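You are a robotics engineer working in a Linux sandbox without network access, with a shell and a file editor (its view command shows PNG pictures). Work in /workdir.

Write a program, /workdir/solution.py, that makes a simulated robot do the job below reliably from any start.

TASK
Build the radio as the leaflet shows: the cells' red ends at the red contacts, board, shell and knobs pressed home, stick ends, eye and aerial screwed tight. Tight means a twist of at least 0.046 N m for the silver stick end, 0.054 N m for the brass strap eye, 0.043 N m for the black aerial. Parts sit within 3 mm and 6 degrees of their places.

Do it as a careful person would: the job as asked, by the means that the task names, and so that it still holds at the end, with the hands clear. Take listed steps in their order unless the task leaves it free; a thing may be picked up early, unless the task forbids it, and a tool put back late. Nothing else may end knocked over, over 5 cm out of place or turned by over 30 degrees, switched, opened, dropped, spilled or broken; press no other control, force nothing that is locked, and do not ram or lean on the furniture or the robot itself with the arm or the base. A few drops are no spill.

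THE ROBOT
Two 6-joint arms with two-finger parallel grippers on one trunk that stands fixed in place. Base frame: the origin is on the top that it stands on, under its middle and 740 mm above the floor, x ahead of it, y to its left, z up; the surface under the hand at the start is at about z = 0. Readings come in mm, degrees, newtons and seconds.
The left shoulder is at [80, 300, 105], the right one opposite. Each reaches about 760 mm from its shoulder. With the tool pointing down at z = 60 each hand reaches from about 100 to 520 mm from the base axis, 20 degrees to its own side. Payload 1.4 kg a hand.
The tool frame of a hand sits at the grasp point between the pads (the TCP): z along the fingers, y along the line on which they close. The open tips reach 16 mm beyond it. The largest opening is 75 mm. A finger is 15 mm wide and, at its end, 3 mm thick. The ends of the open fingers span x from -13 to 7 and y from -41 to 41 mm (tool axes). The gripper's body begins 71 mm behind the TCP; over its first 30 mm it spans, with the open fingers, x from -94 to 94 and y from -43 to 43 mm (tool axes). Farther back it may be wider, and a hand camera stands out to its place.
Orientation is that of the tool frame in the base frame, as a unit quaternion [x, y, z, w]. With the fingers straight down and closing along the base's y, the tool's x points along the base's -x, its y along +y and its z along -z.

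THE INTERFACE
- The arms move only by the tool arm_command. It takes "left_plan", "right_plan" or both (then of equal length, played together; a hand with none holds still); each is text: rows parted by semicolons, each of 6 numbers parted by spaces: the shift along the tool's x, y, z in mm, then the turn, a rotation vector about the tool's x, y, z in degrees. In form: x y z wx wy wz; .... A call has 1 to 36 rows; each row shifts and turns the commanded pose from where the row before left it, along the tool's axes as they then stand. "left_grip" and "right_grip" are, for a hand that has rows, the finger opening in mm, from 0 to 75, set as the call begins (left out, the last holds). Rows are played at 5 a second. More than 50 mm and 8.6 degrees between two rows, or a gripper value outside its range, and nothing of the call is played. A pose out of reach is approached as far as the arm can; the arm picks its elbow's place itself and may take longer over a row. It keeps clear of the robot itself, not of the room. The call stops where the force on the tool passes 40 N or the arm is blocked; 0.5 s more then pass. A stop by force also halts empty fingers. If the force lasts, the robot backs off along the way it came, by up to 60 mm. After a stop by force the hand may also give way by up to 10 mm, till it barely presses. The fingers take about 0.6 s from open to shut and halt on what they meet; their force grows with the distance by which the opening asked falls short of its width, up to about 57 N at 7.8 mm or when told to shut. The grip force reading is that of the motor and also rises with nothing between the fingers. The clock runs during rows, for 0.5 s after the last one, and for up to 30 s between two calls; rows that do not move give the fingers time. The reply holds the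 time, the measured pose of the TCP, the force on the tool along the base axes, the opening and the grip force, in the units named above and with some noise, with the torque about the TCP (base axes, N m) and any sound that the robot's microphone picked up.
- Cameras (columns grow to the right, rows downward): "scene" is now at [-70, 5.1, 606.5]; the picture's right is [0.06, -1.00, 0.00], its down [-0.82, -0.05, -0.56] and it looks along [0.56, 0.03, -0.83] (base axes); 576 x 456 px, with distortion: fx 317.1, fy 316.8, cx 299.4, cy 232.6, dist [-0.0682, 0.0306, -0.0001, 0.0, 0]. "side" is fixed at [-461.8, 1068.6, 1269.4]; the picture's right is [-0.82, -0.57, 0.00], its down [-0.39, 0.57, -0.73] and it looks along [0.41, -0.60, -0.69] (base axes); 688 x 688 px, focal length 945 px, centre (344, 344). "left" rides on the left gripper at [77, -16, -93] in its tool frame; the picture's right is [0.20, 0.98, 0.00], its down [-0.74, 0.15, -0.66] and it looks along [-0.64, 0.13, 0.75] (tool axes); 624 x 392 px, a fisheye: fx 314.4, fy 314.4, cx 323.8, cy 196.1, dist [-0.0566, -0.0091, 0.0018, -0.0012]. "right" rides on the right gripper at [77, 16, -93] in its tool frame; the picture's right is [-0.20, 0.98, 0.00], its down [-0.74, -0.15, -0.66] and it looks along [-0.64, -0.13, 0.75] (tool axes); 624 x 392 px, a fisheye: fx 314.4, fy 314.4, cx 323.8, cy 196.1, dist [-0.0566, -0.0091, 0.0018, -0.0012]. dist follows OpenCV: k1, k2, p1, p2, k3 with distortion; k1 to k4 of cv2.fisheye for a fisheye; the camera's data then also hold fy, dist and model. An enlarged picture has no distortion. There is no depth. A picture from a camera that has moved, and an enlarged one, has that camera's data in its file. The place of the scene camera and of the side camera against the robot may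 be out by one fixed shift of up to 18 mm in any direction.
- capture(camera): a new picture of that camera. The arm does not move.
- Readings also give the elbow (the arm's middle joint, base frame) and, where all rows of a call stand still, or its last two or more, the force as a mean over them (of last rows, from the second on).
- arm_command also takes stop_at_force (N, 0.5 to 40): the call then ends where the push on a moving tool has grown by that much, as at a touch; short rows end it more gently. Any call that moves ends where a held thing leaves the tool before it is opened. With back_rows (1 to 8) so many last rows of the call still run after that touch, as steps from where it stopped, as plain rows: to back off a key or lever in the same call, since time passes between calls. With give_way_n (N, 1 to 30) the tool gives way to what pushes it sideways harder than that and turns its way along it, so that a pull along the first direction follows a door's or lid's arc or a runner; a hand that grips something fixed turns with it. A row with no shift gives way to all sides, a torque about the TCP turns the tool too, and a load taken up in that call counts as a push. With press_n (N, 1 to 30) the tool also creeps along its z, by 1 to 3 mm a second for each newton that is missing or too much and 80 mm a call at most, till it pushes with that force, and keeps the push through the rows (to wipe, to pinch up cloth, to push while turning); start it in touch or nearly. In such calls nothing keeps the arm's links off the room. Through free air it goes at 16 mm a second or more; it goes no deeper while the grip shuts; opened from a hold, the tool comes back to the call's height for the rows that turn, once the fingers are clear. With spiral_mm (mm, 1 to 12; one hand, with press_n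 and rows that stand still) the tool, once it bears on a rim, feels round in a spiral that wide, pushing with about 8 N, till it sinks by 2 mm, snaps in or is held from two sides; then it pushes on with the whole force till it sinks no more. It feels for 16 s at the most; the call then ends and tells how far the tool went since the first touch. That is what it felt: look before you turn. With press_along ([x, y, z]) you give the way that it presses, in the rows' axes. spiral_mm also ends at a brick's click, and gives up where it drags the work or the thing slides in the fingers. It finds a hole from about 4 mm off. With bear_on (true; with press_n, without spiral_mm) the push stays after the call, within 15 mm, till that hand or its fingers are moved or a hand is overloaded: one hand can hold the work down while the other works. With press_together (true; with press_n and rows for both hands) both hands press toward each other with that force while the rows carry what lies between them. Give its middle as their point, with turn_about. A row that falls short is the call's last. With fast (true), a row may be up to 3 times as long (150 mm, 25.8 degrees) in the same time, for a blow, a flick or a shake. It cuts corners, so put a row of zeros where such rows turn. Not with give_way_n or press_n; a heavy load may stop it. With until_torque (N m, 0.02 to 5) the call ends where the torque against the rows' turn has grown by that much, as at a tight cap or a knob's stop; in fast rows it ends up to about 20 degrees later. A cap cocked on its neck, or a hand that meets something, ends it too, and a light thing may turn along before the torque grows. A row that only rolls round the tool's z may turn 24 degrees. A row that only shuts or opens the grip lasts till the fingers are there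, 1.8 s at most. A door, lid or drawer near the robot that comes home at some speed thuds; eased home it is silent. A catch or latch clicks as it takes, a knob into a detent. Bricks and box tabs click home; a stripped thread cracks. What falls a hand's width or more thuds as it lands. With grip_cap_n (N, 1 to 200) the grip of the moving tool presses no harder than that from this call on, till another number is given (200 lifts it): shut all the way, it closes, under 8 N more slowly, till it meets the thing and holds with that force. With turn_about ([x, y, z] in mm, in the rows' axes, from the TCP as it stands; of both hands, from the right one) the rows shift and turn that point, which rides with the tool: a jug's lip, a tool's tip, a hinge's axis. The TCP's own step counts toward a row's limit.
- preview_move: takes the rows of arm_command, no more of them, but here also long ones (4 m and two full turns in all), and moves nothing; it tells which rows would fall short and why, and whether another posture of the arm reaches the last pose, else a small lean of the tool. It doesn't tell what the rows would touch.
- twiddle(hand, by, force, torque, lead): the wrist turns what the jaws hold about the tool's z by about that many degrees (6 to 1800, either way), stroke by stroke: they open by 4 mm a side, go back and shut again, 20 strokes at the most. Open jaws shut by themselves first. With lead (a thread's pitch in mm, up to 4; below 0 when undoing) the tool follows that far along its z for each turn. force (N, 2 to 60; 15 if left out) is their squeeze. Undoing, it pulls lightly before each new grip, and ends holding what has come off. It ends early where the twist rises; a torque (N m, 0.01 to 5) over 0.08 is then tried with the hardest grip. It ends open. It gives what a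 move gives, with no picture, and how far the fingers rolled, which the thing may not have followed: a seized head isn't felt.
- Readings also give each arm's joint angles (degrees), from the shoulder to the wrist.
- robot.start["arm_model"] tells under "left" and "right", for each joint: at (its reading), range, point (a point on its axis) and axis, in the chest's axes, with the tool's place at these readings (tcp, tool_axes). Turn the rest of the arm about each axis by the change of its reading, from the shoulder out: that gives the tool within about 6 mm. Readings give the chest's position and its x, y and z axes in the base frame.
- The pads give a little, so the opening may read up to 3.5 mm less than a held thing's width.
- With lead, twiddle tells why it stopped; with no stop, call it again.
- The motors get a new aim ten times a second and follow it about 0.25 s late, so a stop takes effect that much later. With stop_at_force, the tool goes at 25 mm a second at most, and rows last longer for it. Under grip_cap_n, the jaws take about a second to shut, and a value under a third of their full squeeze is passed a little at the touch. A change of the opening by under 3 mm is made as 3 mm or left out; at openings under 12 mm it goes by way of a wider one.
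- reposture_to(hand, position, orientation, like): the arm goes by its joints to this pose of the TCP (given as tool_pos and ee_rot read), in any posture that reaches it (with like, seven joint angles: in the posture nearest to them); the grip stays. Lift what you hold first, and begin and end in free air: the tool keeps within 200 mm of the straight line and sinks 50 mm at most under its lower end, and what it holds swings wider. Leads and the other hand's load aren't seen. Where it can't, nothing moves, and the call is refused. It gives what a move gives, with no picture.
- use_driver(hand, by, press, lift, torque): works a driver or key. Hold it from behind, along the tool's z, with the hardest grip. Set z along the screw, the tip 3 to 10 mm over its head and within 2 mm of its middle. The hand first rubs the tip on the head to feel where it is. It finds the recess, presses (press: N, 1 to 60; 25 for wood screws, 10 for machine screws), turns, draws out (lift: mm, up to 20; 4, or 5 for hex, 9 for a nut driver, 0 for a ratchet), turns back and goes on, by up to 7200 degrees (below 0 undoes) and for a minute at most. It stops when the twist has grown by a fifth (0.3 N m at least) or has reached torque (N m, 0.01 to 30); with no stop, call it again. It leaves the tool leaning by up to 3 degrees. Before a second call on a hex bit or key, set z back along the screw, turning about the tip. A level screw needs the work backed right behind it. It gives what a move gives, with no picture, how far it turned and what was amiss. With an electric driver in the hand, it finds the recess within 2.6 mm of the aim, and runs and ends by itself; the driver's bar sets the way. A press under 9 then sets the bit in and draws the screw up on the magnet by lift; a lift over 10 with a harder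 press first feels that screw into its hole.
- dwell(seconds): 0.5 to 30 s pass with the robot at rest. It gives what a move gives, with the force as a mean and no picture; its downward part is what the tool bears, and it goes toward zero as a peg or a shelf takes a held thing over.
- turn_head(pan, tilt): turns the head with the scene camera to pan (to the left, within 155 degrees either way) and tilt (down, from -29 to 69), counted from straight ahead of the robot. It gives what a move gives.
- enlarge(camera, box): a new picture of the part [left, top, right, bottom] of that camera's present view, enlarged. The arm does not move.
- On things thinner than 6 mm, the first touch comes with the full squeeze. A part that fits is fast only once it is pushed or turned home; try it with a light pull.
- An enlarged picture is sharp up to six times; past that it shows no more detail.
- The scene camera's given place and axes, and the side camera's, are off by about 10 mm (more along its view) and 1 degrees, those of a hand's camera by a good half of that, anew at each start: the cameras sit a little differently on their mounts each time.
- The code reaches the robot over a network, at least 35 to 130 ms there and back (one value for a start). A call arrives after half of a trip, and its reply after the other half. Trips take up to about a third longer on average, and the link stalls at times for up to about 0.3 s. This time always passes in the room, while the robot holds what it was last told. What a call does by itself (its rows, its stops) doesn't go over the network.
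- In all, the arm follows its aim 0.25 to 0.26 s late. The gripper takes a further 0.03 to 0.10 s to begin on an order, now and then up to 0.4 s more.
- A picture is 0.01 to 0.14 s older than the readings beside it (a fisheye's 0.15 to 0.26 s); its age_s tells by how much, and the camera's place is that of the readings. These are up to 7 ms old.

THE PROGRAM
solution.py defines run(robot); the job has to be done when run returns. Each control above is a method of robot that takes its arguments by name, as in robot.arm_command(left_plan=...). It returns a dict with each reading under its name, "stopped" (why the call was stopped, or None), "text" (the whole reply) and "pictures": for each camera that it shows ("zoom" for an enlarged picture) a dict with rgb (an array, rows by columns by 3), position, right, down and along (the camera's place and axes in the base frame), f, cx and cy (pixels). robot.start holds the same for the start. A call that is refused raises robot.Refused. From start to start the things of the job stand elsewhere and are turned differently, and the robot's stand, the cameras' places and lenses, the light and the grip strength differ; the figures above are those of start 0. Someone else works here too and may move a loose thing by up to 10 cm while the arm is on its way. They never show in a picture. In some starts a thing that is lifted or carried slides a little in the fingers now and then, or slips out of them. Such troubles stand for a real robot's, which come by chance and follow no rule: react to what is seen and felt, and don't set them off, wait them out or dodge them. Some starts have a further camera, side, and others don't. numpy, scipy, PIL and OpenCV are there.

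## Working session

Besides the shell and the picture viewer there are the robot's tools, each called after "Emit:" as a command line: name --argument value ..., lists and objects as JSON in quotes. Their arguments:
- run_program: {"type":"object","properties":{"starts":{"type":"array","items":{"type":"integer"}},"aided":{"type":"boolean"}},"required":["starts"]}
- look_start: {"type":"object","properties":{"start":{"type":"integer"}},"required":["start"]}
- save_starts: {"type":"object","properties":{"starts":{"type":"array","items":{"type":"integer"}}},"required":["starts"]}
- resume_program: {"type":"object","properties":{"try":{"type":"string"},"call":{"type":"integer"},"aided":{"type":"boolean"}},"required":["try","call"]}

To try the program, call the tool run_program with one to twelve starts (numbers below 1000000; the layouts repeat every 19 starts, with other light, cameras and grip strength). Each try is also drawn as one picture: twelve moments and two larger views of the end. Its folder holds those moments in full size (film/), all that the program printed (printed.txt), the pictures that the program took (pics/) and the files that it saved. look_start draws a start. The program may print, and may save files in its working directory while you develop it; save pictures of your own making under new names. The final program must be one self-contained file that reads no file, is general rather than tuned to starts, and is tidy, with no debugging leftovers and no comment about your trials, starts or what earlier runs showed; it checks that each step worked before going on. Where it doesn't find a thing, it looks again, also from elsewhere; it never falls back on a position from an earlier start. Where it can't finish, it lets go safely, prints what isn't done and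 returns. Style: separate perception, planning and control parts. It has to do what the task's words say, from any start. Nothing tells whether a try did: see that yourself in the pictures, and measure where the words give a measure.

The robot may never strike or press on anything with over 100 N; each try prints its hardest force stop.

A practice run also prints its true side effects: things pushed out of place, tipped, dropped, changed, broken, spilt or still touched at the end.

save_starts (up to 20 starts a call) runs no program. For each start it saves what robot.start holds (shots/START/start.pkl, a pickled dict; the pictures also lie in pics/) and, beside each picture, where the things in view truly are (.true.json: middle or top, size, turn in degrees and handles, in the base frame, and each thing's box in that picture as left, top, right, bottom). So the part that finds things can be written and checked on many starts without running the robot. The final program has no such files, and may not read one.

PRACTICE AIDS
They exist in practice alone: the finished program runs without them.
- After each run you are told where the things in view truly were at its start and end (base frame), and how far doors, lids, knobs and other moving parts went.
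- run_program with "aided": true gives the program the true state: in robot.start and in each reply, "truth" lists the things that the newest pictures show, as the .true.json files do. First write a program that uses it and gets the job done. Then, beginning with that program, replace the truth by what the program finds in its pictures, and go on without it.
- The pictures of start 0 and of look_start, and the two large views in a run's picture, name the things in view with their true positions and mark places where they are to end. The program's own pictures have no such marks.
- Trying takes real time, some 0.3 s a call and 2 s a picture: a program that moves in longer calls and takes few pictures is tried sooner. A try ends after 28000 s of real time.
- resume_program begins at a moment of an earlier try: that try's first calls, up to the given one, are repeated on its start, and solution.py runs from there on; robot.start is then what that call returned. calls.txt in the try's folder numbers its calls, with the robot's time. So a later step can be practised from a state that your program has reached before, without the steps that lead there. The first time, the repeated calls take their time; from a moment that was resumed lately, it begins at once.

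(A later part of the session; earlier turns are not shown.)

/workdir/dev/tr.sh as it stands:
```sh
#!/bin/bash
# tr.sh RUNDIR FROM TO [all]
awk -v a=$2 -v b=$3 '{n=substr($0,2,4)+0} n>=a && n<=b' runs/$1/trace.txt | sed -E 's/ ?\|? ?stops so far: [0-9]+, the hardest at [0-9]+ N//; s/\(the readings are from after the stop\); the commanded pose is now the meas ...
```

```bash
cd /workdir && W=250 dev/tr.sh 027_start116 1 3000 | grep -n -i "twist\|STEP s\|STEP a\|torque" | tail -75 | cut -c1-250
```

```text
578:[ 540 830.2] . l arm_com 14 {'until_torque': 0.14, 'press_n': 4} [249.18 138.41 66.03] F [0.8, -2.8, 3.5] M [-0.21, 0.0, 0.09] roll -111.6 w 14.6 40.8 
579:[ 540 830.2] twist 111 False
583:[ 545 847.9] . l arm_com 30 {'until_torque': 0.14} [247.22 137.28 63.7 ] F [2.6, -1.3, -2.0] M [-0.15, 0.05, 0.06] roll -108.8 w 14.9 55.7 
584:[ 545 847.9] twist 239 False
586:[ 549 863.8] . l arm_com 30 {'until_torque': 0.14} [247.7 137.87 65.2 ] F [-1.2, 1.1, -3.0] M [0.11, 0.07, 0.02] roll -109.0 w 14.6 55.4 
587:[ 549 863.8] twist 240 False
589:[ 553 879.3] . l arm_com 30 {'until_torque': 0.14} [246.74 136.87 64.97] F [2.9, -3.0, 0.2] M [0.13, 0.1, 0.03] roll -108.2 w 14.6 55.5 
590:[ 553 879.3] twist 239 False
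592:[ 557 894.8] . l arm_com 30 {'until_torque': 0.14} [247.08 137.05 64.99] F [0.4, -2.5, -1.4] M [-0.01, 0.11, 0.16] roll -108.4 w 14.9 55.8 
593:[ 557 894.8] twist 239 False
595:[ 561 905.0] . l arm_com 30 {'until_torque': 0.14} [248.09 139.22 65.26] F [2.4, -0.8, 1.5] M [0.09, 0.06, -0.08] roll 99.2 w 14.6 56.3 stopped in row 3 (left hand): the torque grew by the amount asked; the commanded pose is now the measured one 
596:[ 561 905.0] twist 12 True
598:[ 565 909.3] . l arm_com 30 {'until_torque': 0.14} [247.66 138.72 65.15] F [2.5, -1.2, 0.1] M [0.01, 0.18, -0.12] roll 108.0 w 14.6 55.8 stopped in row 3 (left hand): the torque grew by the amount asked; the commanded pose is now the measured one
599:[ 565 909.3] twist 5 True
752:[ 672 1037.2] STEP stick end 0
794:[ 706 1115.4] . l arm_com 14 {'until_torque': 0.11, 'press_n': 4} [262.83 190.66 73.93] F [1.5, -1.4, 2.7] M [-0.11, -0.01, 0.1] roll -106.7 w 11.0 38.5 
795:[ 706 1115.4] twist 111 False
799:[ 711 1133.4] . l arm_com 30 {'until_torque': 0.11} [263.65 191.61 75.67] F [0.9, -1.8, -0.1] M [0.0, 0.04, 0.08] roll -106.0 w 10.6 56.2 
800:[ 711 1133.4] twist 239 False
802:[ 715 1149.0] . l arm_com 30 {'until_torque': 0.11} [263.46 191.12 76.57] F [1.7, -1.3, 0.9] M [0.01, -0.03, 0.02] roll -106.5 w 10.8 55.9 
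803:[ 715 1149.0] twist 239 False
805:[ 719 1165.2] . l arm_com 30 {'until_torque': 0.11} [264.07 191.4 75.68] F [1.9, -1.4, 0.4] M [0.0, -0.01, 0.02] roll -106.2 w 10.8 56.3 
806:[ 719 1165.2] twist 239 False
808:[ 723 1180.8] . l arm_com 30 {'until_torque': 0.11} [263.44 191.71 76.86] F [0.8, -0.4, -0.4] M [0.02, 0.02, 0.05] roll -106.3 w 10.6 55.8 
809:[ 723 1180.8] twist 239 False
811:[ 727 1196.3] . l arm_com 30 {'until_torque': 0.11} [264.36 191.91 75.98] F [-0.7, -0.9, 0.7] M [0.01, -0.03, 0.04] roll -106.5 w 10.6 56.2 
812:[ 727 1196.3] twist 239 False
814:[ 731 1211.6] . l arm_com 30 {'until_torque': 0.11} [263.85 191.52 76.37] F [1.7, -1.2, 0.3] M [-0.02, 0.0, 0.06] roll -106.6 w 10.8 55.7 
815:[ 731 1211.6] twist 239 False
817:[ 735 1226.9] . l arm_com 30 {'until_torque': 0.11} [263.54 190.7 76.06] F [1.0, -0.4, -0.4] M [-0.02, -0.03, 0.04] roll -105.8 w 10.6 56.2 
818:[ 735 1226.9] twist 239 False
820:[ 739 1242.2] . l arm_com 30 {'until_torque': 0.11} [264.35 191.29 76.17] F [0.3, -0.5, -0.9] M [-0.01, 0.02, 0.04] roll -106.0 w 10.6 55.9 
821:[ 739 1242.2] twist 239 False
823:[ 743 1256.0] . l arm_com 30 {'until_torque': 0.11} [263.47 191. 76.96] F [-0.2, 0.0, 0.1] M [-0.01, 0.0, -0.05] roll -13.6 w 10.6 55.8 stopped in row 18 (left hand): the torque grew by the amount asked; the commanded pose is now the measured one
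824:[ 743 1256.0] twist 138 True
826:[ 747 1263.6] . l arm_com 30 {'until_torque': 0.11} [263.89 190.7 76.64] F [3.0, -0.7, 1.7] M [0.0, 0.06, -0.09] roll 106.4 w 10.6 55.7 stopped in row 3 (left hand): the torque grew by the amount asked; the commanded pose is now the measured one 
827:[ 747 1263.6] twist 7 True
828:[ 749 1266.5] STEP stick end 1
879:[ 799 1368.9] . l arm_com 14 {'until_torque': 0.11, 'press_n': 4} [259.86 82.72 75.82] F [0.2, -1.0, 3.0] M [-0.07, -0.02, 0.02] roll -106.2 w 10.8 38.6 
880:[ 799 1368.9] twist 112 False
884:[ 804 1386.4] . l arm_com 30 {'until_torque': 0.11} [261.05 82.91 75.03] F [1.8, -2.1, -0.4] M [0.05, -0.03, 0.01] roll -111.9 w 10.8 56.3 
885:[ 804 1386.4] twist 239 False
887:[ 808 1402.3] . l arm_com 30 {'until_torque': 0.11} [260.63 82.8 76.22] F [2.5, -3.0, -0.2] M [0.0, 0.01, 0.01] roll -111.7 w 10.6 56.2 
888:[ 808 1402.3] twist 239 False
890:[ 812 1417.8] . l arm_com 30 {'until_torque': 0.11} [261.59 83.79 75.76] F [1.0, -2.3, 1.6] M [0.02, 0.01, 0.03] roll -112.4 w 10.8 56.0 
891:[ 812 1417.8] twist 239 False
893:[ 816 1433.1] . l arm_com 30 {'until_torque': 0.11} [260.55 84. 76.73] F [0.5, -2.6, 0.8] M [0.03, 0.04, 0.05] roll -112.3 w 10.8 55.8 
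894:[ 816 1433.1] twist 240 False
896:[ 820 1448.4] . l arm_com 30 {'until_torque': 0.11} [261.36 83.31 74.94] F [1.8, -2.5, 0.5] M [0.03, -0.01, 0.05] roll -112.0 w 10.6 55.8 
897:[ 820 1448.4] twist 239 False
899:[ 824 1463.9] . l arm_com 30 {'until_torque': 0.11} [261.14 83.71 75.43] F [-0.2, -0.3, 0.6] M [-0.03, -0.02, 0.05] roll -112.0 w 10.6 56.0 
900:[ 824 1463.9] twist 239 False
902:[ 828 1479.4] . l arm_com 30 {'until_torque': 0.11} [260.93 82.89 76.12] F [1.7, -1.5, -0.5] M [-0.01, 0.02, 0.01] roll -111.8 w 10.8 55.9 
903:[ 828 1479.4] twist 239 False
905:[ 832 1494.7] . l arm_com 30 {'until_torque': 0.11} [261.46 84.1 76.15] F [1.3, -2.9, -0.8] M [0.04, -0.01, 0.06] roll -112.2 w 10.6 56.4 
906:[ 832 1494.7] twist 239 False
908:[ 836 1508.7] . l arm_com 30 {'until_torque': 0.11} [261.12 81.83 76.6 ] F [-0.9, 0.9, -0.4] M [0.01, 0.02, 0.03] roll -17.8 w 10.6 55.4 stopped in row 19 (left hand): the torque grew by the amount asked; the commanded pose is now the measured on
909:[ 836 1508.7] twist 139 True
911:[ 840 1516.2] . l arm_com 30 {'until_torque': 0.11} [262. 83. 76.45] F [1.6, -1.6, 1.5] M [-0.01, -0.02, -0.1] roll 107.3 w 10.6 56.2 stopped in row 3 (left hand): the torque grew by the amount asked; the commanded pose is now the measured one 
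912:[ 840 1516.2] twist 5 True
913:[ 842 1519.0] STEP aerial 0
973:[ 883 1580.0] . l arm_com 14 {'until_torque': 0.11, 'press_n': 4} [315.01 137.22 65.93] F [1.5, -0.7, 2.9] M [0.09, -0.04, 0.03] roll -109.4 w 12.2 40.1 
974:[ 883 1580.0] twist 112 False
978:[ 888 1597.8] . l arm_com 30 {'until_torque': 0.11} [314.48 136.53 67.23] F [2.4, -1.8, 0.6] M [0.03, 0.02, 0.06] roll -112.0 w 12.5 55.8 
979:[ 888 1597.8] twist 239 False
981:[ 892 1613.3] . l arm_com 30 {'until_torque': 0.11} [313.86 136.32 67.91] F [1.8, -1.2, -0.4] M [-0.02, -0.03, 0.05] roll -111.9 w 12.7 56.3 
982:[ 892 1613.3] twist 239 False
984:[ 896 1628.9] . l arm_com 30 {'until_torque': 0.11} [313.05 135.33 67.69] F [2.2, -1.8, -0.2] M [0.0, 0.06, 0.02] roll -111.8 w 12.0 55.7 
985:[ 896 1628.9] twist 239 False
987:[ 900 1644.3] . l arm_com 30 {'until_torque': 0.11} [313.38 136.83 67.61] F [0.5, -2.4, 2.1] M [0.05, 0.01, 0.03] roll -112.1 w 12.5 55.9 
988:[ 900 1644.3] twist 239 False
990:[ 904 1656.2] . l arm_com 30 {'until_torque': 0.11} [314.07 135.53 68.23] F [2.5, -1.0, -0.1] M [-0.02, 0.02, 0.0] roll 70.3 w 12.7 56.0 stopped in row 6 (left hand): the torque grew by the amount asked; the commanded pose is now the measured one
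991:[ 904 1656.2] twist 41 True
993:[ 908 1661.3] . l arm_com 30 {'until_torque': 0.11} [314.37 138.55 66.92] F [3.0, -1.4, 1.8] M [0.01, 0.03, -0.08] roll 108.1 w 12.5 56.0 stopped in row 3 (left hand): the torque grew by the amount asked; the commanded pose is now the measured on
994:[ 908 1661.3] twist 5 True
```

```bash
cd /workdir && for s in 115 116 117 118 121 125 126 127 129 130 132; do echo -n "$s: "; grep -E "\] (STEP|twist)" runs/027_start$s/trace.txt | awk '{ if ($0 ~ /STEP/) { if (t>0) printf "%s=%d(%s) ", name, t, last; t=0; name=$(NF-1) } else { t+=$(NF-1); last=$NF } } END { printf "%s=%d(%s)\n", name, t, last }'; done; grep -n "THREAD_TURN" src/*.py | head; cat runs/027_start116/printed.txt | tail -30 | cut -c1-250
```

```text
115: aerial=0()
116: aerial=0()
117: aerial=0()
118: aerial=0()
121: aerial=0()
125: aerial=0()
126: aerial=0()
127: aerial=0()
129: aerial=0()
130: aerial=0()
132: aerial=0()
src/c_parts.py:14:THREAD_LENGTH, THREAD_TURN = 2.6, 1080.0
src/k_plan.py:216:                costs += THREAD_TURN / stroke if stroke >= LEAST_STROKE else np.inf
src/n_skills.py:518:        while stops < (2 if part.turned > 0.85 * THREAD_TURN else 4):
src/n_skills.py:527:            if not found or part.turned > 2.5 * THREAD_TURN:
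193 radio module 0 the radio module is not where it was
The radio is built.
real 3399 cpu 220
```

```bash
cd /workdir && cat src/k_plan.py
```

```text
# ======================================================================
# Planning: room for the hand
# ======================================================================

TIP = 16.0  # how far the fingertips reach past the TCP
# The finger, from its tip back: z, x of its slanted edge, thickness, level of the margin that it needs.
FINGER = [(16, -6, 3, 0), (12, -9, 3.7, 0), (7, -13, 4.5, 0), (1, -18, 5.5, 1), (-9, -27, 7.2, 1), (-19, -35, 11, 2),
          (-30, -45, 15, 2), (-41, -61, 19.5, 2), (-52, -78, 25, 2), (-62, -94, 30, 3)]
# For ever wider margins: the room wanted under the fingertips and under the rest, and the cost of lacking it.
CROWDING = [(1.2, 3.0, np.inf), (1.7, 5.0, 4.0), (2.2, 8.0, 2.0), (2.2, 11.0, 0.7)]
LEAST_JOINT_MARGIN = 3.5


@functools.lru_cache(maxsize=256)
def hand_points(arm, narrowest, widest):
    """Points on the hand, in the tool's frame, while it opens from one width to another, and their margin levels."""
    rows = []
    for z, back, thickness, level in FINGER:
        pitch = 4 + 4 * level + 4 * (level > 1)
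        outer = widest / 2 + thickness
        for x in np.linspace(back, 7, int(np.ceil((7 - back) / pitch)) + 1):
            for y in np.linspace(narrowest / 2 + 1, outer, int(np.ceil((outer - narrowest / 2 - 1) / pitch)) + 1):
                rows += [(x, y, z, level), (x, -y, z, level)]
    rows += [(x, y, z, 3) for x in np.linspace(-94, 10, 6) for y in (-43, -15, 15, 43) for z in (-71, -105)]
    rows += [(x, arm.sign * y, z, 3) for x, z in [(35, -100), (62, -90), (78, -80), (94, -95)] for y in (3, 29)]
    rows += [(-44 + x, y, -145, 4) for x, y, _ in 35 * circle(6)]
    rows = np.array(rows)
    return rows[:, :3], rows[:, 3].astype(int)


def crowding(heights, tools, points, levels):
    """For each pose of the tool, a cost for how near its points come to other things; infinite if they touch."""
    world = points @ tools[:, :3, :3].swapaxes(1, 2) + tools[:, None, :3, 3]
    cost = np.zeros(len(tools))
    suspects = np.arange(len(tools))
    for wider, (under_tips, under_rest, price) in reversed(list(enumerate(CROWDING))):
        room = world[suspects, :, 2] - heights.height(world[suspects], levels + wider)
        suspects = suspects[(room < np.where(levels == 0, under_tips, under_rest)).any(axis=1)]
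        cost[suspects] += price
    return cost


def distance_to_line(points, a, b):
    along = np.clip(((points - a) * (b - a)).sum(axis=-1) / ((b - a) ** 2).sum(axis=-1), 0, 1)
    return norm(points - a - along[..., None] * (b - a))


def room_to_itself(arm, q, opening):
    """Roughly the room that the robot, by its own readings, has between the hand and the arms' feet, upper arm and mast."""
    ideal = Arm(arm.side)
    (shoulder, elbow, wrist, palm), _, T = ideal.chain(q - arm.sag(q))
    tips, housing, camera = ((T @ np.r_[point, 1])[..., :3] for point in [(0, 0, 0), (-42, 0, -63), (80, 18 * arm.sign, -95)])
    own, other, spread = ideal.base, ideal.base * (1, -1, 1), T[:, :3, 1] * np.reshape(opening / 2 + 2, (-1, 1))
    balls = [(tips, 12), (tips + spread, 4), (tips - spread, 4), (housing, 64), (camera, 14), (palm, 40), (wrist, 56)]
    body = [(own, own + 90 * Z, 72), (shoulder, elbow, 40), (other, other + 150 * Z, 53),
            (0 * Z, 28 * Z, 59), (90 * Z, 600 * Z - 80 * X, 22)]
    pairs = [*itertools.product(balls, body), ((camera, 14), (own - (0, 65, 10), own + (0, 65, -10), 83))]
    return np.min([distance_to_line(centre, a, b) - radius - girth for (centre, radius), (a, b, girth) in pairs], axis=0)


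def strain(arm, q, opening=20):
    """A cost for postures near the ends of the joints' ranges or near the robot itself; infinite if past them."""
    cost = np.full(len(q), np.inf)
    margin = joint_margin(q)
    fine = margin > LEAST_JOINT_MARGIN
    room = room_to_itself(arm, q[fine], np.broadcast_to(opening, len(q))[fine])
    cost[fine] = ((np.maximum(12 - margin[fine], 0) / 6) ** 2 + (np.maximum(55 - q[fine, 2], 0) / 10) ** 2
                  + np.where(room > 0, (np.maximum(25 - room, 0) / 8) ** 2, np.inf))
    return cost


def links_touch(arm, q, heights, level=4):
    """For each posture: does the elbow, forearm or wrist come too near to anything?"""
    (_, elbow, wrist, palm), _, _ = arm.chain(q)
    centres = np.stack([elbow, (elbow + wrist) / 2, wrist, palm], axis=1)
    points = centres[:, :, None] + 43 * circle(8) - 35 * Z
    return (points[..., 2] < heights.height(points, level)).any(axis=(1, 2))


# ======================================================================
# Planning: grasps, and the legs by which a part gets to its seat
# ======================================================================

HOVER = 45.0       # the hand looks at a part from so far back
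LIFT = 22.0        # a held part is lifted and lowered straight over this height
TAKE_GAP = 5.0     # room between each finger and the part before they close
RELEASE_GAP = 2.5  # the same after they have let go
LEAN = 10.0        # a steeply held part is set down leaning by so much, and settles
LEG_COST = 14.0
LEAST_STROKE = 50  # an arm that can turn a part by less at a time is not given a thread


@dataclass(eq=False)
class Grasp:
    T: np.ndarray  # the tool's pose in the part's frame
    width: float
    cost: float
    gap: float = TAKE_GAP


@dataclass
class Leg:
    """One carry of a part, from where it lies to a place on the table or to its seat."""
    arm: Arm
    grasp: Grasp
    take: np.ndarray  # the tool's poses at both ends
    put: np.ndarray
    last: bool
    cost: float


def pinching(tips, across, along):
    """The pose of the tool that has its fingertips at this point."""
    return pose(tips - TIP * along, np.c_[np.cross(across, along), across, along])


@functools.lru_cache(maxsize=None)
def grasps_of(kind):
    """The grasps on a part's holds, by the fingers' slant against its own down and their share of the hold's depth."""
    upright = [(0, 1), (0, 0.6), (15, 0.7), (30, 0.4)]
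    steep = [(slant, share) for slant in (45, 52, 135, 142) for share in (0, 0.4)]
    lying = [(90, 1), (90, 0.6), (72, 0.6), (108, 0.6)]
    ways = lying + steep + [(58, 0.3), (122, 0.3)] if kind is CELL else upright
    if kind is not CELL and len(kind.rests) > 1:
        ways = ways + steep + lying + [(180, 0.6)]
    grasps = []
    for hold, (slant, share) in itertools.product(kind.holds, ways):
        across = X if hold.closing is None else np.array(hold.closing)
        for side, way in itertools.product((1, -1) if kind.spins == 1 else (1,), (1, -1) if slant % 180 else (1,)):
            along = turn(way * slant * across) @ -Z
            T = pinching(hold.centre + share * hold.depth * along, side * across, along)
            grasps.append(Grasp(T, hold.width, 2.5 * (1 - share) + hold.width / 50))
    return grasps


def under_pad(points, T):
    """For each point: is it well between the pads of a tool at pose T?"""
    x, _, z = apply(inverse(T), points).T
    return (z < TIP - 1.2) & (x < 6) & (x > 0.8 * (z - TIP) - 5)


@functools.lru_cache(maxsize=None)
def makeshift_grasps(kind, axis, sign):
    """Ways to pinch the body of a part that lies with this axis up or down: shallow, askew, off its middle, or by its ends."""
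    length, width, low, high = kind.body
    up, half, centre = sign * np.eye(3)[axis], np.array([length, width, high - low]) / 2, (low + high) / 2 * Z
    neck = norm(kind.corners[kind.corners[:, 2] > high + 1, :2]).max(initial=-np.inf)
    grasps = []
    for across in [way for way in ((X, Y, Z) if kind.spins else (X, Z)) if not way @ up and half @ way < 33]:
        face = np.array(list(itertools.product(*(np.arange(-int(h), h + 0.1) for h in half * (1 - across)))))
        on_a_line = not kind.spins and across is X
        face = face if kind.spins else face[norm(face[:, :2]) <= (0 if on_a_line else half[0] - 1)]
        deepest = max(-4.2, 1.8 - half[axis], neck + 1 if across is Z else -np.inf)
        heights = deepest + np.array([0, 0.15, 0.33, 0.67, 1]) * max(0, half[axis] - 4 - deepest)
        for tilt, share, height in itertools.product((0, -12, 12, -24, 24, -35, 35, -43, 43), np.linspace(-0.9, 0.9, 7), heights):
            tips = share * half * np.cross(up, across) + (height + 6.5 * abs(np.sin(np.radians(tilt)))) * up
            for side, roll in itertools.product((1, -1), (0, -10, 10) if on_a_line else (0,)):
                T = pose(R=rot_z(roll)) @ pinching(centre + tips, side * across, turn(tilt * across) @ -up)
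                touched = face[under_pad(centre + face, T)]
                overlap = len(touched) if on_a_line else len(touched) ** 0.5
                if overlap > 3.5:
                    cost = 6 + (14 / overlap) ** 2 + (norm(touched.mean(axis=0)) / 10) ** 2
                    grasps += [Grasp(T, 2 * half @ across, cost), Grasp(T, 2 * half @ across, cost + 5, RELEASE_GAP)]
    return grasps


def twins(kind, T):
    """The poses that are the same as T to the fingers."""
    if kind.spins:
        spins = np.arange(0, 360, 360 / kind.spins)
    elif abs(T[2, 2]) > 0.8:
        spins = heading(T[0, :3]) + np.arange(0, 360, 15)
    else:
        spins = heading(T[2, :3]) + np.array([90, 270])
    return [T @ pose(R=rot_z(spin)) for spin in spins]


def leaned(tools, grasps, kind):
    """The tool's poses for setting down, turned toward upright where they are steep."""
    tools = tools.copy()
    if kind is not AERIAL:
        for k in np.flatnonzero(tools[:, 2, 2] > -np.cos(np.radians(40))):
            tools[k] = tools[k] @ leaning_step(kind, grasps[k], np.sign(tools[k, 2, 0]))
            tools[k, 2, 3] += np.sin(np.radians(LEAN)) * grasps[k].width / 2
    return tools


@functools.lru_cache(maxsize=None)
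def leaning_step(kind, grasp, way):
    middle = pose(apply(inverse(grasp.T), kind.middle))
    return middle @ pose(R=rot_y(-way * LEAN)) @ inverse(middle)


class Access:
    """What it costs each arm to take or put a part at each of some places with each grasp.

    prices lists (arm, pose of the tool, extra cost) for poses that are to be shunned or preferred.
    """

    def __init__(self, arms, kind, places, heights, purpose, prices=(), grasps=None):
        grasps = np.array(grasps or grasps_of(kind))
        alike = [(owner, twin) for owner, T in enumerate(places) for twin in twins(kind, T)]
        owners = np.array([owner for owner, _ in alike], int)
        tools = np.reshape([twin for _, twin in alike], (-1, 1, 4, 4)) @ np.array([grasp.T for grasp in grasps])
        steepest = {'take': 50, 'put': 60, 'seat': 21 if kind.fastening == 'set' else 17 if kind is AERIAL else 5}[purpose]
        twin, grasp = np.nonzero((tools[..., 2, 2] < -np.cos(np.radians(steepest))) & (np.abs(tools[..., 2, 1]) < 0.33))
        tools = leaned(tools[twin, grasp], grasps[grasp], kind) if purpose == 'put' else tools[twin, grasp]
        self.costs = np.full((len(places), len(arms), len(grasps)), np.inf)
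        self.tools = np.zeros(self.costs.shape + (4, 4))
        for a, arm in enumerate(arms):
            costs = self._costs(kind, arm, tools, grasps[grasp], heights, purpose, prices)
            if purpose == 'seat' and kind.fastening == 'screw':
                stroke = 2 * len(screwing_stroke(arm, kind, places[0], heights))
                costs += THREAD_TURN / stroke if stroke >= LEAST_STROKE else np.inf
            order = np.argsort(-costs)
            self.costs[owners[twin[order]], a, grasp[order]] = costs[order]
            self.tools[owners[twin[order]], a, grasp[order]] = tools[order]

    @staticmethod
    def _costs(kind, arm, tools, grasps, heights, purpose, prices):
        q = arm.backward(tools)
        tilt = np.degrees(np.arccos(np.clip(-tools[:, 2, 2], -1, 1)))
        spans = np.array([(grasp.width, grasp.gap if purpose == 'take' else RELEASE_GAP) for grasp in grasps]).reshape(-1, 2)
        costs = strain(arm, q, spans @ (1, 2)) + (tilt / (6 if purpose == 'seat' else 25)) ** 2 + 8 * np.abs(tools[:, 2, 1])
        costs += (q[:, 5] / 100) ** 2 * (4 if purpose == 'seat' and kind.fastening == 'screw' else 0.5)
        hovers = poses(tools[:, :3, 3] - HOVER * tools[:, :3, 2], tools[:, :3, :3])
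        lifted = poses(tools[:, :3, 3] + (LIFT + (kind.entry + kind.skirt) * (purpose == 'seat')) * Z, tools[:, :3, :3])
        costs += 0.5 * strain(arm, arm.backward(hovers)) + 0.5 * strain(arm, arm.backward(lifted))
        for other, T, price in prices:
            alike = np.einsum('nij,ij->n', tools[:, :3, :3], T[:3, :3]) > 1 + 2 * np.cos(np.radians(10))
            costs += price * (alike & (norm(tools[:, :3, 3] - T[:3, 3]) < 12) & (other is arm))
        costs[np.isnan(costs)] = np.inf
        for ends in (tools, hovers):
            fine = np.flatnonzero(costs < np.inf)
            costs[fine[links_touch(arm, arm.backward(ends[fine]), heights)]] = np.inf
        raised = poses(tools[:, :3, 3] + kind.spare * Z * (purpose == 'seat'), tools[:, :3, :3])
        for width, gap in np.unique(spans, axis=0):
            chosen = np.flatnonzero((spans == (width, gap)).all(axis=1) & (costs < np.inf))
            points = hand_points(arm, width, width + 2 * gap)
            costs[chosen] += crowding(heights, raised[chosen], *points)
            chosen = chosen[costs[chosen] < np.inf]
            costs[chosen] += 0.5 * crowding(heights, hovers[chosen], *points)
        return costs


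def free_spots(kind, bench, heights, count=26):
    """Level, empty spots on the mat and the table before it, spread over where the hands work best."""
    spots = np.array([(x, y, 0) for x in range(130, 480, 10) for y in range(-340, 480, 10)], float)
    spots[:, 2] = heights.floor(spots)
    flat = {AERIAL: 12, FRONT: 45}.get(kind, kind.radius + 4)
    around = spots[:, None] + np.vstack([r * circle(int(r / 2) + 6) for r in np.linspace(0, flat, int(flat / 8) + 2)])
    level = (heights.floor(around) > spots[:, 2:] - 0.5).all(axis=1) & (spots[:, 2] < MAT_TOP + 0.5)
    spots = spots[level & (heights.height(around, 3) < spots[:, 2:] + 0.5).all(axis=1)]
    openness = (heights.height(spots[:, None] + np.vstack([r * circle(12) for r in (30, 60, 90)]), 4) < 15).mean(axis=1)
    reach = np.sort([np.abs(norm(spots - arm.base) - 310) for arm in bench.arms], axis=0)
    merit = 3 * openness - reach[0] / 100 - np.minimum(reach[1], 200) / 150 + (spots[:, 2] > 0)
    for point in bench.reserved:
        merit[norm(spots - point) < 150] = -np.inf
    chosen = []
    while len(chosen) < count and np.isfinite(merit).any():
        chosen.append(spots[merit.argmax()])
        merit[norm(spots - chosen[-1]) < 42] = -np.inf
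    return chosen


def resting_places(kind, turns, bench, heights):
    """Poses in which a part, turned in one of these ways, has room on the table."""
    spots, places = free_spots(kind, bench, heights), []
    for R in turns:
        T = standing(kind, R, 0 * Z)
        footprint = apply(T, kind.shape.edges[::3, :3])
        places += [shifted(T, spot) for spot in spots if heights.height(spot + footprint, 2).max() < spot[2] + 0.5]
    return places


def stopovers(kind, T, seating, bench, heights, prices):
    """Places on the table for a part that is now at pose T, and the cost of the way on from each.

    seating holds what it costs to seat the part with each arm and grasp.
    """
    rests = kind.rests[:1] if kind is CELL or T[2, 2] > 0.8 else kind.rests
    turns = [rot_z(yaw) @ turn_onto(up, Z) for up in rests if up[2] > -0.5 and (kind.spins or not up[1])
             for yaw in np.arange(0, 360 if up[2] < 0.5 else 360 / kind.spins if kind.spins else 20, 20)]
    places = resting_places(kind, turns, bench, heights)
    takes = Access(bench.arms, kind, places, heights, 'take', prices).costs + [grasp.cost for grasp in grasps_of(kind)]
    puts, onward = Access(bench.arms, kind, places, heights, 'put', prices), seating
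    for _ in range(3):
        from_place = LEG_COST + (takes + onward).min(axis=(1, 2))
        onward = np.minimum(seating, (puts.costs + from_place[:, None, None]).min(axis=0, initial=np.inf))
    return places, puts, from_place


def makeshift_takes(part, bench, heights, prices):
    """The few best makeshift grasps on a part as it lies, and the Access to it by them."""
    upward = part.T[2, :3]
    axis = np.abs(upward).argmax() if part.kind.spins else 2 if abs(upward[2]) > 0.8 else 1
    grasps = makeshift_grasps(part.kind, axis, np.sign(upward[axis]) if part.kind.spins or axis == 2 else 1)
    grasps = grasps + grasps_of(part.kind)[:1]
    costs = Access(bench.arms, part.kind, [part.T], heights, 'take', prices, grasps).costs[0].min(axis=0)
    grasps = [grasps[k] for k in np.argsort(costs + [grasp.cost for grasp in grasps])[:10]]
    return grasps, Access(bench.arms, part.kind, [part.T], heights, 'take', prices, grasps)


def plan_leg(part, seat, bench, prices, aside=False):
    """The first leg of the cheapest way to the seat, or None. If aside is true, it has to end on the table."""
    arms, kind, heights = bench.arms, part.kind, bench.heights(part)

    def cheapest(grasps, source, goal, onward, last=False):
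        totals = source.costs + [grasp.cost for grasp in grasps] + goal.costs + np.reshape(onward, (-1, 1, 1))
        if not part.sure:
            totals += 6 * (np.abs(source.tools[..., :3, 2] @ part.T[:3, 2]) < 0.5)
        if totals.min(initial=np.inf) == np.inf:
            return []
        place, a, g = np.unravel_index(totals.argmin(), totals.shape)
        return [Leg(arms[a], grasps[g], source.tools[0, a, g], goal.tools[place, a, g], last, totals.min())]

    source, goal = Access(arms, kind, [part.T], heights, 'take', prices), Access(arms, kind, [seat], heights, 'seat', prices)
    legs = [] if aside else cheapest(grasps_of(kind), source, goal, 0, last=True)
    if legs and legs[0].cost < LEG_COST + 3 + source.costs.min() + goal.costs.min():
        return legs[0]
    places, puts, onward = stopovers(kind, part.T, goal.costs[0], bench, heights, prices)
    legs += cheapest(grasps_of(kind), source, puts, onward)
    if not legs or source.costs.min() > 15:
        grasps, source = makeshift_takes(part, bench, heights, prices)
        legs += cheapest(grasps, source, Access(arms, kind, places, heights, 'put', prices, grasps), onward)
    return min(legs, key=lambda leg: leg.cost, default=None)


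def obstacle_to(part, bench, prices):
    """The nearest loose neighbour without which a hand could take hold of the part, or None."""
    distances = {other: norm(other.T[:3, 3] - part.T[:3, 3]) - other.kind.radius
                 for other in bench.placed(part) if other.seat is None}
    neighbours = sorted((other for other in distances if distances[other] < 110), key=distances.get)
    for count, other in enumerate(neighbours, 1):
        heights = bench.heights(part, *neighbours[:count])
        if makeshift_takes(part, bench, heights, prices)[1].costs.min() < np.inf:
            return other


def plan_put(kind, T, arm, grasp, seat, bench, prices):
    """The tool's pose for setting down a part that is held at pose T, where it can best be taken again."""
    heights = bench.heights()
    seating = Access(bench.arms, kind, [seat], heights, 'seat', prices).costs[0]
    places, _, onward = stopovers(kind, T, seating, bench, heights, prices)
    puts = Access([arm], kind, places, heights, 'put', prices, [grasp])
    totals = puts.costs[:, 0, 0] + np.minimum(onward, 20 * LEG_COST)
    if totals.min(initial=np.inf) == np.inf:
        places = resting_places(kind, [rot_z(yaw) @ T[:3, :3] for yaw in range(0, 360, 30)], bench, heights)
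        puts = Access([arm], kind, [shifted(place, 3 * Z) for place in places], heights, 'put', prices, [grasp])
        totals = puts.costs[:, 0, 0]
    if totals.min(initial=np.inf) == np.inf:
        raise Setback(f'the {kind.name} cannot be set down as it is held')
    return puts.tools[totals.argmin(), 0, 0]


def plan_push(postures, point, heights):
    """The arm and the tool's pose for pressing on a point with shut fingertips, given the arms' present postures."""
    tools = np.array([pose(point + TIP * Z, rot_z(yaw) @ DOWN) for yaw in range(0, 360, 15)])
    options = []
    for arm, now in postures.items():
        q = arm.backward(tools)
        costs = strain(arm, q) + strain(arm, arm.backward(tools + LIFT * UPWARD))
        costs += crowding(heights, tools + 3 * UPWARD, *hand_points(arm, 0, 0)) + np.nan_to_num(norm(q - now)) / 40
        options += [(cost, arm, tool) for cost, tool in zip(costs, tools) if cost < np.inf]
    if not options:
        raise Setback('no hand can press there')
    return min(options, key=lambda option: option[0])[1:]


def has_entered(kind, height, catches):
    """Is a part that has been pushed down to this height over its seat inside its guides?

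    A thread's lead-in is so short that a height in doubt counts only against one at which the part was caught.
    """
    if kind.fastening != 'screw':
        return height < (kind.entry + kind.stop) / 2
    return height < kind.stop + 0.7 or any(abs(place[2] + kind.stop - height) < 1.6 for _, place, _ in catches)


def next_aim(kind, catches, ray):
    """Where the mouth of a part's guides most likely lies, against where it is seen along this ray.

    For each time that the part seemed caught, catches holds where it was aimed and where it was then seen, both
    against the mouth, and a level vector toward its higher side, in degrees. A held part tends to look farther
    off than it is, and a wrong height at the touch tells by how much.
    """
    ahead = unit(ray * (1, 1, 0))
    if not catches:
        return 0.7 * ahead
    aims, places, raised = np.swapaxes(catches, 0, 1)
    if kind.fastening == 'screw' and np.ptp(places[:, 2]) > 3.4:
        return np.r_[places[places[:, 2].argmin(), :2], places[:, 2].max()]
    level = norm(raised) < 2.5
    height = np.clip(np.median(places[level, 2]), -3, 3) if level.any() else 0
    centre = 0.3 * ahead + 0.8 * height * ray / ray[2] - 0.7 * unit(raised[~level]).sum(axis=0)
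    grid = centre + [(x, y, 0) for x, y in itertools.product(np.arange(-3, 3.1, 0.25), repeat=2)]
    chances = (1 + (norm(grid - centre) / 1.3) ** 2) ** -3
    for place in [*aims, *places]:
        chances *= 1 - 0.75 * np.exp(-(norm((grid - place)[:, :2]) / 0.9) ** 4)
    return grid[((norm(grid[:, None] - grid) < 0.8) @ chances).argmax()]


# ======================================================================
# Planning: paths
# ======================================================================

def between(a, b, pitch=3.0):
    """Postures from a to b, evenly in the joints."""
    return np.linspace(a, b, int(np.abs(b - a).max() / pitch) + 2)


def straight(A, B, pitch=8.0):
    """Poses of the tool on the straight way from A to B."""
    step = step_between(A, B)
    count = int(max(norm(step[:3]) / pitch, norm(step[3:]) / 4)) + 1
    return np.array([stepped(A, step * k / count) for k in range(count + 1)])


def rising(arm, T, height):
    """Postures that take the tool straight up from T, tilting outward only as far as the arm's reach asks."""
    postures, tilts = [arm.backward(T)], np.arange(0, 70, 1.5)
    pitch_axis = rot_z(arm.sign * postures[0][0]) @ Y
    turns = np.array([turn(-tilt * pitch_axis) for tilt in tilts]) @ T[:3, :3]
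    least = min(LEAST_JOINT_MARGIN, joint_margin(postures[0]) - 0.5)
    for z in np.arange(T[2, 3] + 10, height + 10, 10):
        q = arm.backward(poses(np.tile([*T[:2, 3], z], (len(turns), 1)), turns))
        fine = np.flatnonzero((joint_margin(q) >= least) & (q[:, 2] > min(30, postures[0][2])))
        if not len(fine):
            break
        postures.append(q[fine[0]])
        turns = turns[fine[0]:]
    return np.array(postures)


def plan_route(arm, start, goal, heights, opening, load=None):
    """Stretches of postures from one pose of the tool to another, no higher than is needed; None if there is no way.

    load holds points of a held part, in the tool's frame.
    """
    points, levels = hand_points(arm, round(opening), round(opening))
    if load is not None:
        points, levels = np.vstack([points, load]), np.r_[levels, np.ones(len(load), int)]
    ends = np.array([start, goal])
    at_ends = crowding(heights, ends, points, levels).max()
    level = next((k for k in (4, 3, 2, 1) if not links_touch(arm, arm.backward(ends), heights, k).any()), 0)

    def cost_of(up, across, down):
        everything = np.vstack([up, across, down])
        room = room_to_itself(arm, everything, opening)
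        if links_touch(arm, everything, heights, level).any() or room.min() < min(5, room[0] - 1, room[-1] - 1):
            return np.inf
        tools = arm.forward(across)
        away = np.minimum(norm(tools[:, :3, 3] - start[:3, 3]), norm(tools[:, :3, 3] - goal[:3, 3]))
        tools[:, 2, 3] -= np.clip(away / 3 - 2, 0, 8)
        far = crowding(heights, tools[away > 30], points, np.maximum(levels, 2)).max(initial=0)
        near = crowding(heights, tools[(away > 4) & (away <= 30)], points, levels).max(initial=0)
        return max(far, near - min(at_ends, 7))

    def ways():
        for via, height in itertools.product([None, (0, 95, 65, 90), (15, 70, 45, 90)], (0, 70, 90, 110, 130, 155, 185, 220)):
            yield via, height, 0, float(bool(via))
        draws = np.random.default_rng(0)
        for _ in range(80):
            yield tuple(draws.uniform((-25, 50, 10, 70), (30, 120, 80, 110))), draws.uniform(0, 200), draws.normal(0, 30), 8.0

    best = (np.inf, None)
    for via, height, swerve, price in ways():
        if best[0] <= price:
            break
        up, down = rising(arm, start, height), rising(arm, goal, height)[::-1]
        halfway = (up[-1] + down[0]) / 2
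        stops = [up[-1], np.r_[halfway[0] + swerve, via, halfway[5]], down[0]] if via else [up[-1], down[0]]
        across = np.vstack([between(a, b, 1.5) for a, b in zip(stops, stops[1:])])
        cost = cost_of(up, across, down) + price
        if cost < best[0]:
            best = (cost, [stretch for stretch in (up, across, down) if len(stretch) > 1])
    return best[1]


def circling(arm, T, axis, heights, opening):
    """The postures, two degrees apart, through which the tool can turn clockwise about an upright axis.

    Returns them with the index of the one at pose T.
    """
    spins = np.arange(-240, 241, 2)
    tools = pose(axis) @ poses(np.zeros((len(spins), 3)), turns_about(2, -spins)) @ pose(-axis) @ T
    q, here = arm.backward(tools), len(spins) // 2
    fine = strain(arm, q) < np.inf
    fine[fine] = ~links_touch(arm, q[fine], heights)
    fine[fine] = crowding(heights, tools[fine] + 1.5 * UPWARD, *hand_points(arm, opening, opening)) < np.inf
    fine[here] = True
    blocked = np.r_[-1, np.flatnonzero(~fine), len(spins)]
    first, end = blocked[blocked < here].max() + 1, blocked[blocked > here].min()
    return q[first:end], here - first


def screwing_stroke(arm, kind, T, heights):
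    """The postures of the longest clockwise turn that the upright tool can give a part at pose T."""
    hold = kind.holds[0]
    point = T[:3, 3] + (hold.centre[2] - hold.depth / 2 + TIP) * Z
    tools = np.array([pose(point, rot_z(yaw) @ DOWN) for yaw in range(0, 360, 60)])
    tools = tools[strain(arm, arm.backward(tools)) < np.inf]
    strokes = [circling(arm, tool, point, heights, hold.width + 2 * TAKE_GAP)[0] for tool in tools]
    return max(strokes, key=len, default=np.zeros((0, 6)))


def viewing_postures(arm, mount, point, distances, heights, count=300):
    """Clear postures of many kinds from which the hand's camera sees a point, from within these distances."""
    draws = np.random.default_rng(0).uniform([-40, -40, 45, 0, 45, -112], [120, 50, 140, 82, 135, 112], (60000, 6))
    tools = arm.forward(draws)
    sight = np.linalg.solve(tools, np.r_[point, 1][:, None])[:, :3, 0] - mount[:3, 3]
    seen = ((unit(sight) @ unit([-0.3, -0.1 * arm.sign, 1]) > np.cos(np.radians(14))) & (norm(sight) > distances[0])
            & ((tools[:, :3, :3] @ unit(sight)[..., None])[:, 2, 0] < -0.5) & (norm(sight) < distances[1])
            & (tools[:, 2, 3] > 135))
    q = draws[seen]
    q = q[(strain(arm, q) < 2) & ~links_touch(arm, q, heights)]
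    points, levels = hand_points(arm, 75, 75)
    return q[crowding(heights, arm.forward(q) - 105 * UPWARD, points, levels + 3) < np.inf][:count]
```

```bash
cd /workdir && for s in 115 116 117 118 121 125 126 127 129 130 132; do echo -n "$s: "; grep -E " (STEP|twist) " runs/027_start$s/trace.txt | sed -E 's/^\[[^]]*\] *//' | awk '{ if ($1=="STEP") { if (t>0) printf "%s=%d(%s) ", name, t, last; t=0; name=$2 } else { t+=$2; last=$3 } } END { printf "%s=%d(%s)\n", name, t, last }'; done; W=210 dev/tr.sh 027_start117 470 520 | grep -v "radio seen\|MISS\|held " | head -40;  W=210 dev/tr.sh 027_start117 735 1000 | grep -v "radio seen\|MISS\|held " | head -90
```

```text
115: strap=1086(True) stick=2169(True) stick=2164(True) aerial=1132(True)
116: strap=1085(True) stick=2168(True) stick=2169(True) aerial=1114(True)
117: strap=1080(True) stick=2172(True) stick=2163(True) aerial=1093(True)
118: strap=1089(True) stick=2179(True) stick=2167(True) aerial=1086(True)
121: strap=1090(True) stick=2165(True) stick=2316(True) aerial=1102(True)
125: strap=1088(True) stick=2172(True) stick=2166(True) aerial=1085(True)
126: strap=1085(True) stick=2177(True) stick=2166(True) aerial=1084(True)
127: strap=1315(True) stick=2174(True) stick=2167(True) aerial=1193(True)
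129: strap=1083(True) stick=2171(True) stick=2176(True) aerial=1090(True)
130: strap=1088(True) stick=2174(True) stick=2170(True) aerial=1092(True)
132: strap=1087(True) stick=2163(True) stick=2167(True) aerial=1092(True)
[ 472 728.5] STEP switch 0
[ 472 728.5] leg None
[ 472 728.5] leg None
[ 472 728.5] line_up switch 0
[ 472 728.5] leg None
[ 472 728.5] make_way switch False
[ 474 746.6] saw switch 0.8 [302.4 -31.6 32.3] up [0. 0. 1.] vs truth [-0.7 -0.1 0.3]
[ 474 746.6] leg None
[ 474 746.6] make_way switch False
[ 474 746.6] SETBACK make_way no hand can get the switch to its seat
[ 474 746.6] SETBACK line_up no hand can get the switch to its seat
[ 474 746.6] FAILED switch no hand can get the switch to its seat
[ 474 746.6] recover 0
[ 474 746.6] survey
[ 484 755.7] STEP switch 0
[ 484 755.7] leg left slant 0 last True cost 7.9 take [302. -32. 36.] put [326. 266. 40.] q [50. 33. 82. 63. 92. 82.]
[ 484 755.7] leg right slant 90 last False cost 52.8 take [ 177. -253. 21.] put [ 386. -194. 29.] q [ 34. -20. 146. 59. 92. -49.]
[ 484 755.7] line_up switch 0
[ 484 755.7] leg left slant 0 last True cost 7.9 take [302. -32. 36.] put [326. 266. 40.] q [50. 33. 82. 63. 92. 82.]
[ 486 770.0] saw switch 0.86 [304.8 -30.9 32.2] up [ 0.01 -0. 1. ] vs truth [1.7 0.6 0.2]
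[ 486 770.0] leg left slant 0 last True cost 4.9 take [305. -31. 36.] put [326. 266. 40.] q [50. 33. 82. 63. 92. 82.]
[ 486 770.0] take switch
[ 488 774.5] . l arm_com 9 {'stop_at_force': 15} [304.36 -30.25 37.85] F [-0.4, -0.1, 0.7] w 30.1 0.1 
[ 491 777.6] . l arm_com 1 {'grip_cap_n': 45.0, 'left_grip': 0.0} [306.74 -30.13 33.92] F [0.6, -0.1, -0.1] w 19.1 44.5 
[ 496 781.9] . l arm_com 1 {'grip_cap_n': 45.0, 'left_grip': 0.0} [301.72 -32.55 37.04] F [0.2, 1.5, 0.1] w 19.1 45.7 
[ 498 783.5] insert 0
[ 498 783.5] carry_over 0
[ 499 788.0] aim 0
[ 501 790.4] . l arm_com 7 {'stop_at_force': 15} [325.27 262.71 54.59] F [0.7, 0.2, 0.6] w 19.1 45.4 
[ 503 792.0] . l arm_com 3 {'stop_at_force': 15} [326.34 264.29 53.53] F [0.0, 0.3, 0.7] w 19.1 45.4 
[ 510 796.6] enter
[ 511 800.0] . l arm_com 11 {'stop_at_force': 7} [325.63 264.34 40.55] F [0.3, 0.3, 1.1] w 19.1 45.5 stopped in row 11 (left hand): the force on the tool changed by as much as was asked; the commanded pose now 
[ 512 800.0] fasten 0
[ 514 803.2] check switch
[ 515 803.2] seated switch [0.48 0.15 0.84 0.93] 0.87 seat vs truth [-0. 0. 0.1]
[ 515 803.2] STEP switch 1
[ 515 803.2] line_up switch 1
[ 515 803.2] leg right slant 90 last False cost 48.5 take [ 177. -253. 21.] put [ 386. -194. 29.] q [ 34. -20. 146. 59. 92. -49.]
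[ 518 820.3] saw switch 0.55 [ 175.4 -259.4 10. ] up [ 0. 1. -0.01] vs truth [-1.3 0.4 -0. ]
[ 518 820.3] leg right slant 90 last False cost 39.8 take [ 176. -252. 21.] put [ 386. -194. 29.] q [ 33. -20. 145. 60. 90. -51.]
[ 737 1243.0] . r dwell 2 {'seconds': 1} [ 324.84 -249.62 469.1 ] F [0.3, 0.5, -0.6] w 21.0 0.2 
[ 738 1243.0] saw knob 0.21 [317.8 241.3 70. ] up [ 0.01 -0.02 1. ] vs truth [-8.6 5.7 16. ]
[ 738 1243.0] leg left slant 0 last True cost 1.5 take [318. 241. 82.] put [326. 149. 66.] q [ 19. 5. 110. 64. 92. -24.]
[ 740 1245.5] saw knob 0.16 [318.4 241.2 70.1] up [ 0.01 -0.03 1. ] vs truth [-8. 5.7 16.1]
[ 740 1245.5] leg left slant 0 last True cost -3.5 take [318. 241. 82.] put [326. 149. 66.] q [ 19. 4. 110. 63. 92. -24.]
[ 740 1245.5] take knob
[ 742 1249.6] . l arm_com 9 {'stop_at_force': 15} [317.14 240.04 83.93] F [-0.7, -0.8, 1.3] w 27.4 0.0 
[ 745 1252.8] . l arm_com 1 {'grip_cap_n': 45.0, 'left_grip': 0.0} [318.41 242.51 80.73] F [2.7, -1.7, 0.2] w 0.0 39.0 
[ 746 1254.2] SETBACK take the fingers did not close on the knob
[ 746 1254.2] FAILED knob the fingers did not close on the knob
[ 746 1254.2] recover 1
[ 747 1256.0] survey
[ 752 1262.2] STEP knob 1
[ 752 1262.2] line_up knob 1
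[ 752 1262.2] leg left slant 0 last True cost 1.5 take [314. 229. 82.] put [326. 149. 66.] q [ 16. 6. 108. 64. 93. 17.]
[ 754 1270.0] saw knob 0.09 [316.9 233.3 70. ] up [-0.05 0.07 -1. ] vs truth [-9.5 -2.3 16. ]
[ 754 1270.0] leg right slant 135 last False cost 46.8 take [316. 223. 80.] put [ 224. -167. 30.] q [ 59. 43. 64. 34. 72. -26.]
[ 757 1285.1] saw knob 0.06 [320.8 196.9 66.8] up [ 1. -0. -0.] vs truth [ -5.7 -38.7 12.8]
[ 757 1285.1] leg left slant 90 last False cost 38.5 take [321. 197. 79.] put [440. 350. 28.] q [ 22. 10. 104. 64. 92. 15.]
[ 761 1304.4] . r dwell 2 {'seconds': 1} [ 330.42 -251.7 470.44] F [-0.1, -0.4, 0.1] w 40.9 0.0 
[ 762 1304.4] SETBACK line_up the knob is not where it was
[ 762 1304.4] FAILED knob the knob is not where it was
[ 762 1304.4] recover 1
[ 762 1304.4] survey
[ 795 1311.0] found [('knob', [566.0, 31.0, 8.0]), ('stick end', [311.0, -241.0, 6.0])] LOST []
[ 796 1311.0] hunt
[ 796 1311.0] STEP knob 1
[ 796 1311.0] line_up knob 1
[ 796 1311.0] leg None
[ 796 1311.0] make_way knob False
[ 799 1334.8] . r dwell 2 {'seconds': 1} [ 330.32 -251.66 470.46] F [-0.4, -0.5, -1.1] w 40.9 0.1 
[ 800 1334.8] saw knob 0.28 [537.9 23.7 8.9] up [0.98 0.19 0.05] vs truth [ 210.9 -212.4 -45.1]
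[ 800 1334.8] leg None
[ 800 1334.8] make_way knob False
[ 800 1334.8] SETBACK make_way no hand can get the knob to its seat
[ 800 1334.8] SETBACK line_up no hand can get the knob to its seat
[ 800 1334.8] FAILED knob no hand can get the knob to its seat
[ 800 1334.8] recover 1
[ 800 1334.8] survey
[ 834 1345.5] found [('knob', [566.0, 31.0, 8.0]), ('stick end', [311.0, -241.0, 6.0])] LOST []
[ 835 1345.5] hunt
[ 835 1345.5] STEP knob 1
[ 835 1345.5] line_up knob 1
[ 835 1345.5] leg None
[ 835 1345.5] make_way knob False
[ 838 1370.2] . r dwell 2 {'seconds': 1} [ 330.32 -251.66 470.56] F [0.6, -0.5, -0.4] w 40.9 0.1 
[ 839 1370.2] saw knob 0.25 [537.5 23.4 8.9] up [0.98 0.18 0.05] vs truth [ 210.5 -212.8 -45.1]
[ 839 1370.2] leg None
[ 839 1370.2] make_way knob False
[ 839 1370.2] SETBACK make_way no hand can get the knob to its seat
[ 839 1370.2] SETBACK line_up no hand can get the knob to its seat
[ 839 1370.2] FAILED knob no hand can get the knob to its seat
[ 839 1370.2] recover 1
[ 839 1370.2] survey
[ 873 1380.5] found [('knob', [566.0, 31.0, 8.0]), ('stick end', [311.0, -241.0, 6.0])] LOST []
[ 874 1380.5] hunt
[ 874 1380.5] STEP knob 1
[ 874 1380.5] line_up knob 1
[ 874 1380.5] leg None
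[ 874 1380.5] make_way knob False
[ 877 1404.3] . r dwell 2 {'seconds': 1} [ 330.32 -251.66 470.56] F [-0.4, 0.8, 0.3] w 40.9 0.1 
[ 878 1404.3] saw knob 0.42 [539.5 23.1 8.5] up [1. 0. 0.] vs truth [ 212.5 -213. -45.5]
[ 878 1404.3] leg None
[ 878 1404.3] make_way knob False
[ 878 1404.3] SETBACK make_way no hand can get the knob to its seat
[ 878 1404.3] SETBACK line_up no hand can get the knob to its seat
[ 878 1404.3] FAILED knob no hand can get the knob to its seat
[ 878 1404.3] recover 1
[ 878 1404.3] survey
[ 912 1414.6] found [('knob', [566.0, 31.0, 8.0]), ('stick end', [311.0, -241.0, 6.0])] LOST []
[ 913 1414.6] hunt
[ 913 1414.6] STEP knob 1
[ 913 1414.6] line_up knob 1
[ 913 1414.6] leg None
[ 913 1414.6] make_way knob False
[ 916 1439.6] . r dwell 2 {'seconds': 1} [ 330.3 -251.7 470.54] F [-0.1, 0.3, 0.4] w 40.9 0.0 
[ 917 1439.6] saw knob 0.42 [539.5 22.9 8.4] up [1. 0. 0.] vs truth [ 212.5 -213.3 -45.6]
[ 917 1439.6] leg None
[ 917 1439.6] make_way knob False
[ 917 1439.6] SETBACK make_way no hand can get the knob to its seat
[ 917 1439.6] SETBACK line_up no hand can get the knob to its seat
[ 917 1439.6] FAILED knob no hand can get the knob to its seat
[ 917 1439.6] recover 1
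[ 917 1439.6] survey
[ 951 1450.3] found [('knob', [565.0, 32.0, 9.0]), ('stick end', [311.0, -241.0, 6.0])] LOST []
[ 952 1450.3] hunt
[ 952 1450.3] STEP knob 1
[ 952 1450.3] line_up knob 1
[ 952 1450.3] leg None
[ 952 1450.3] make_way knob False
```

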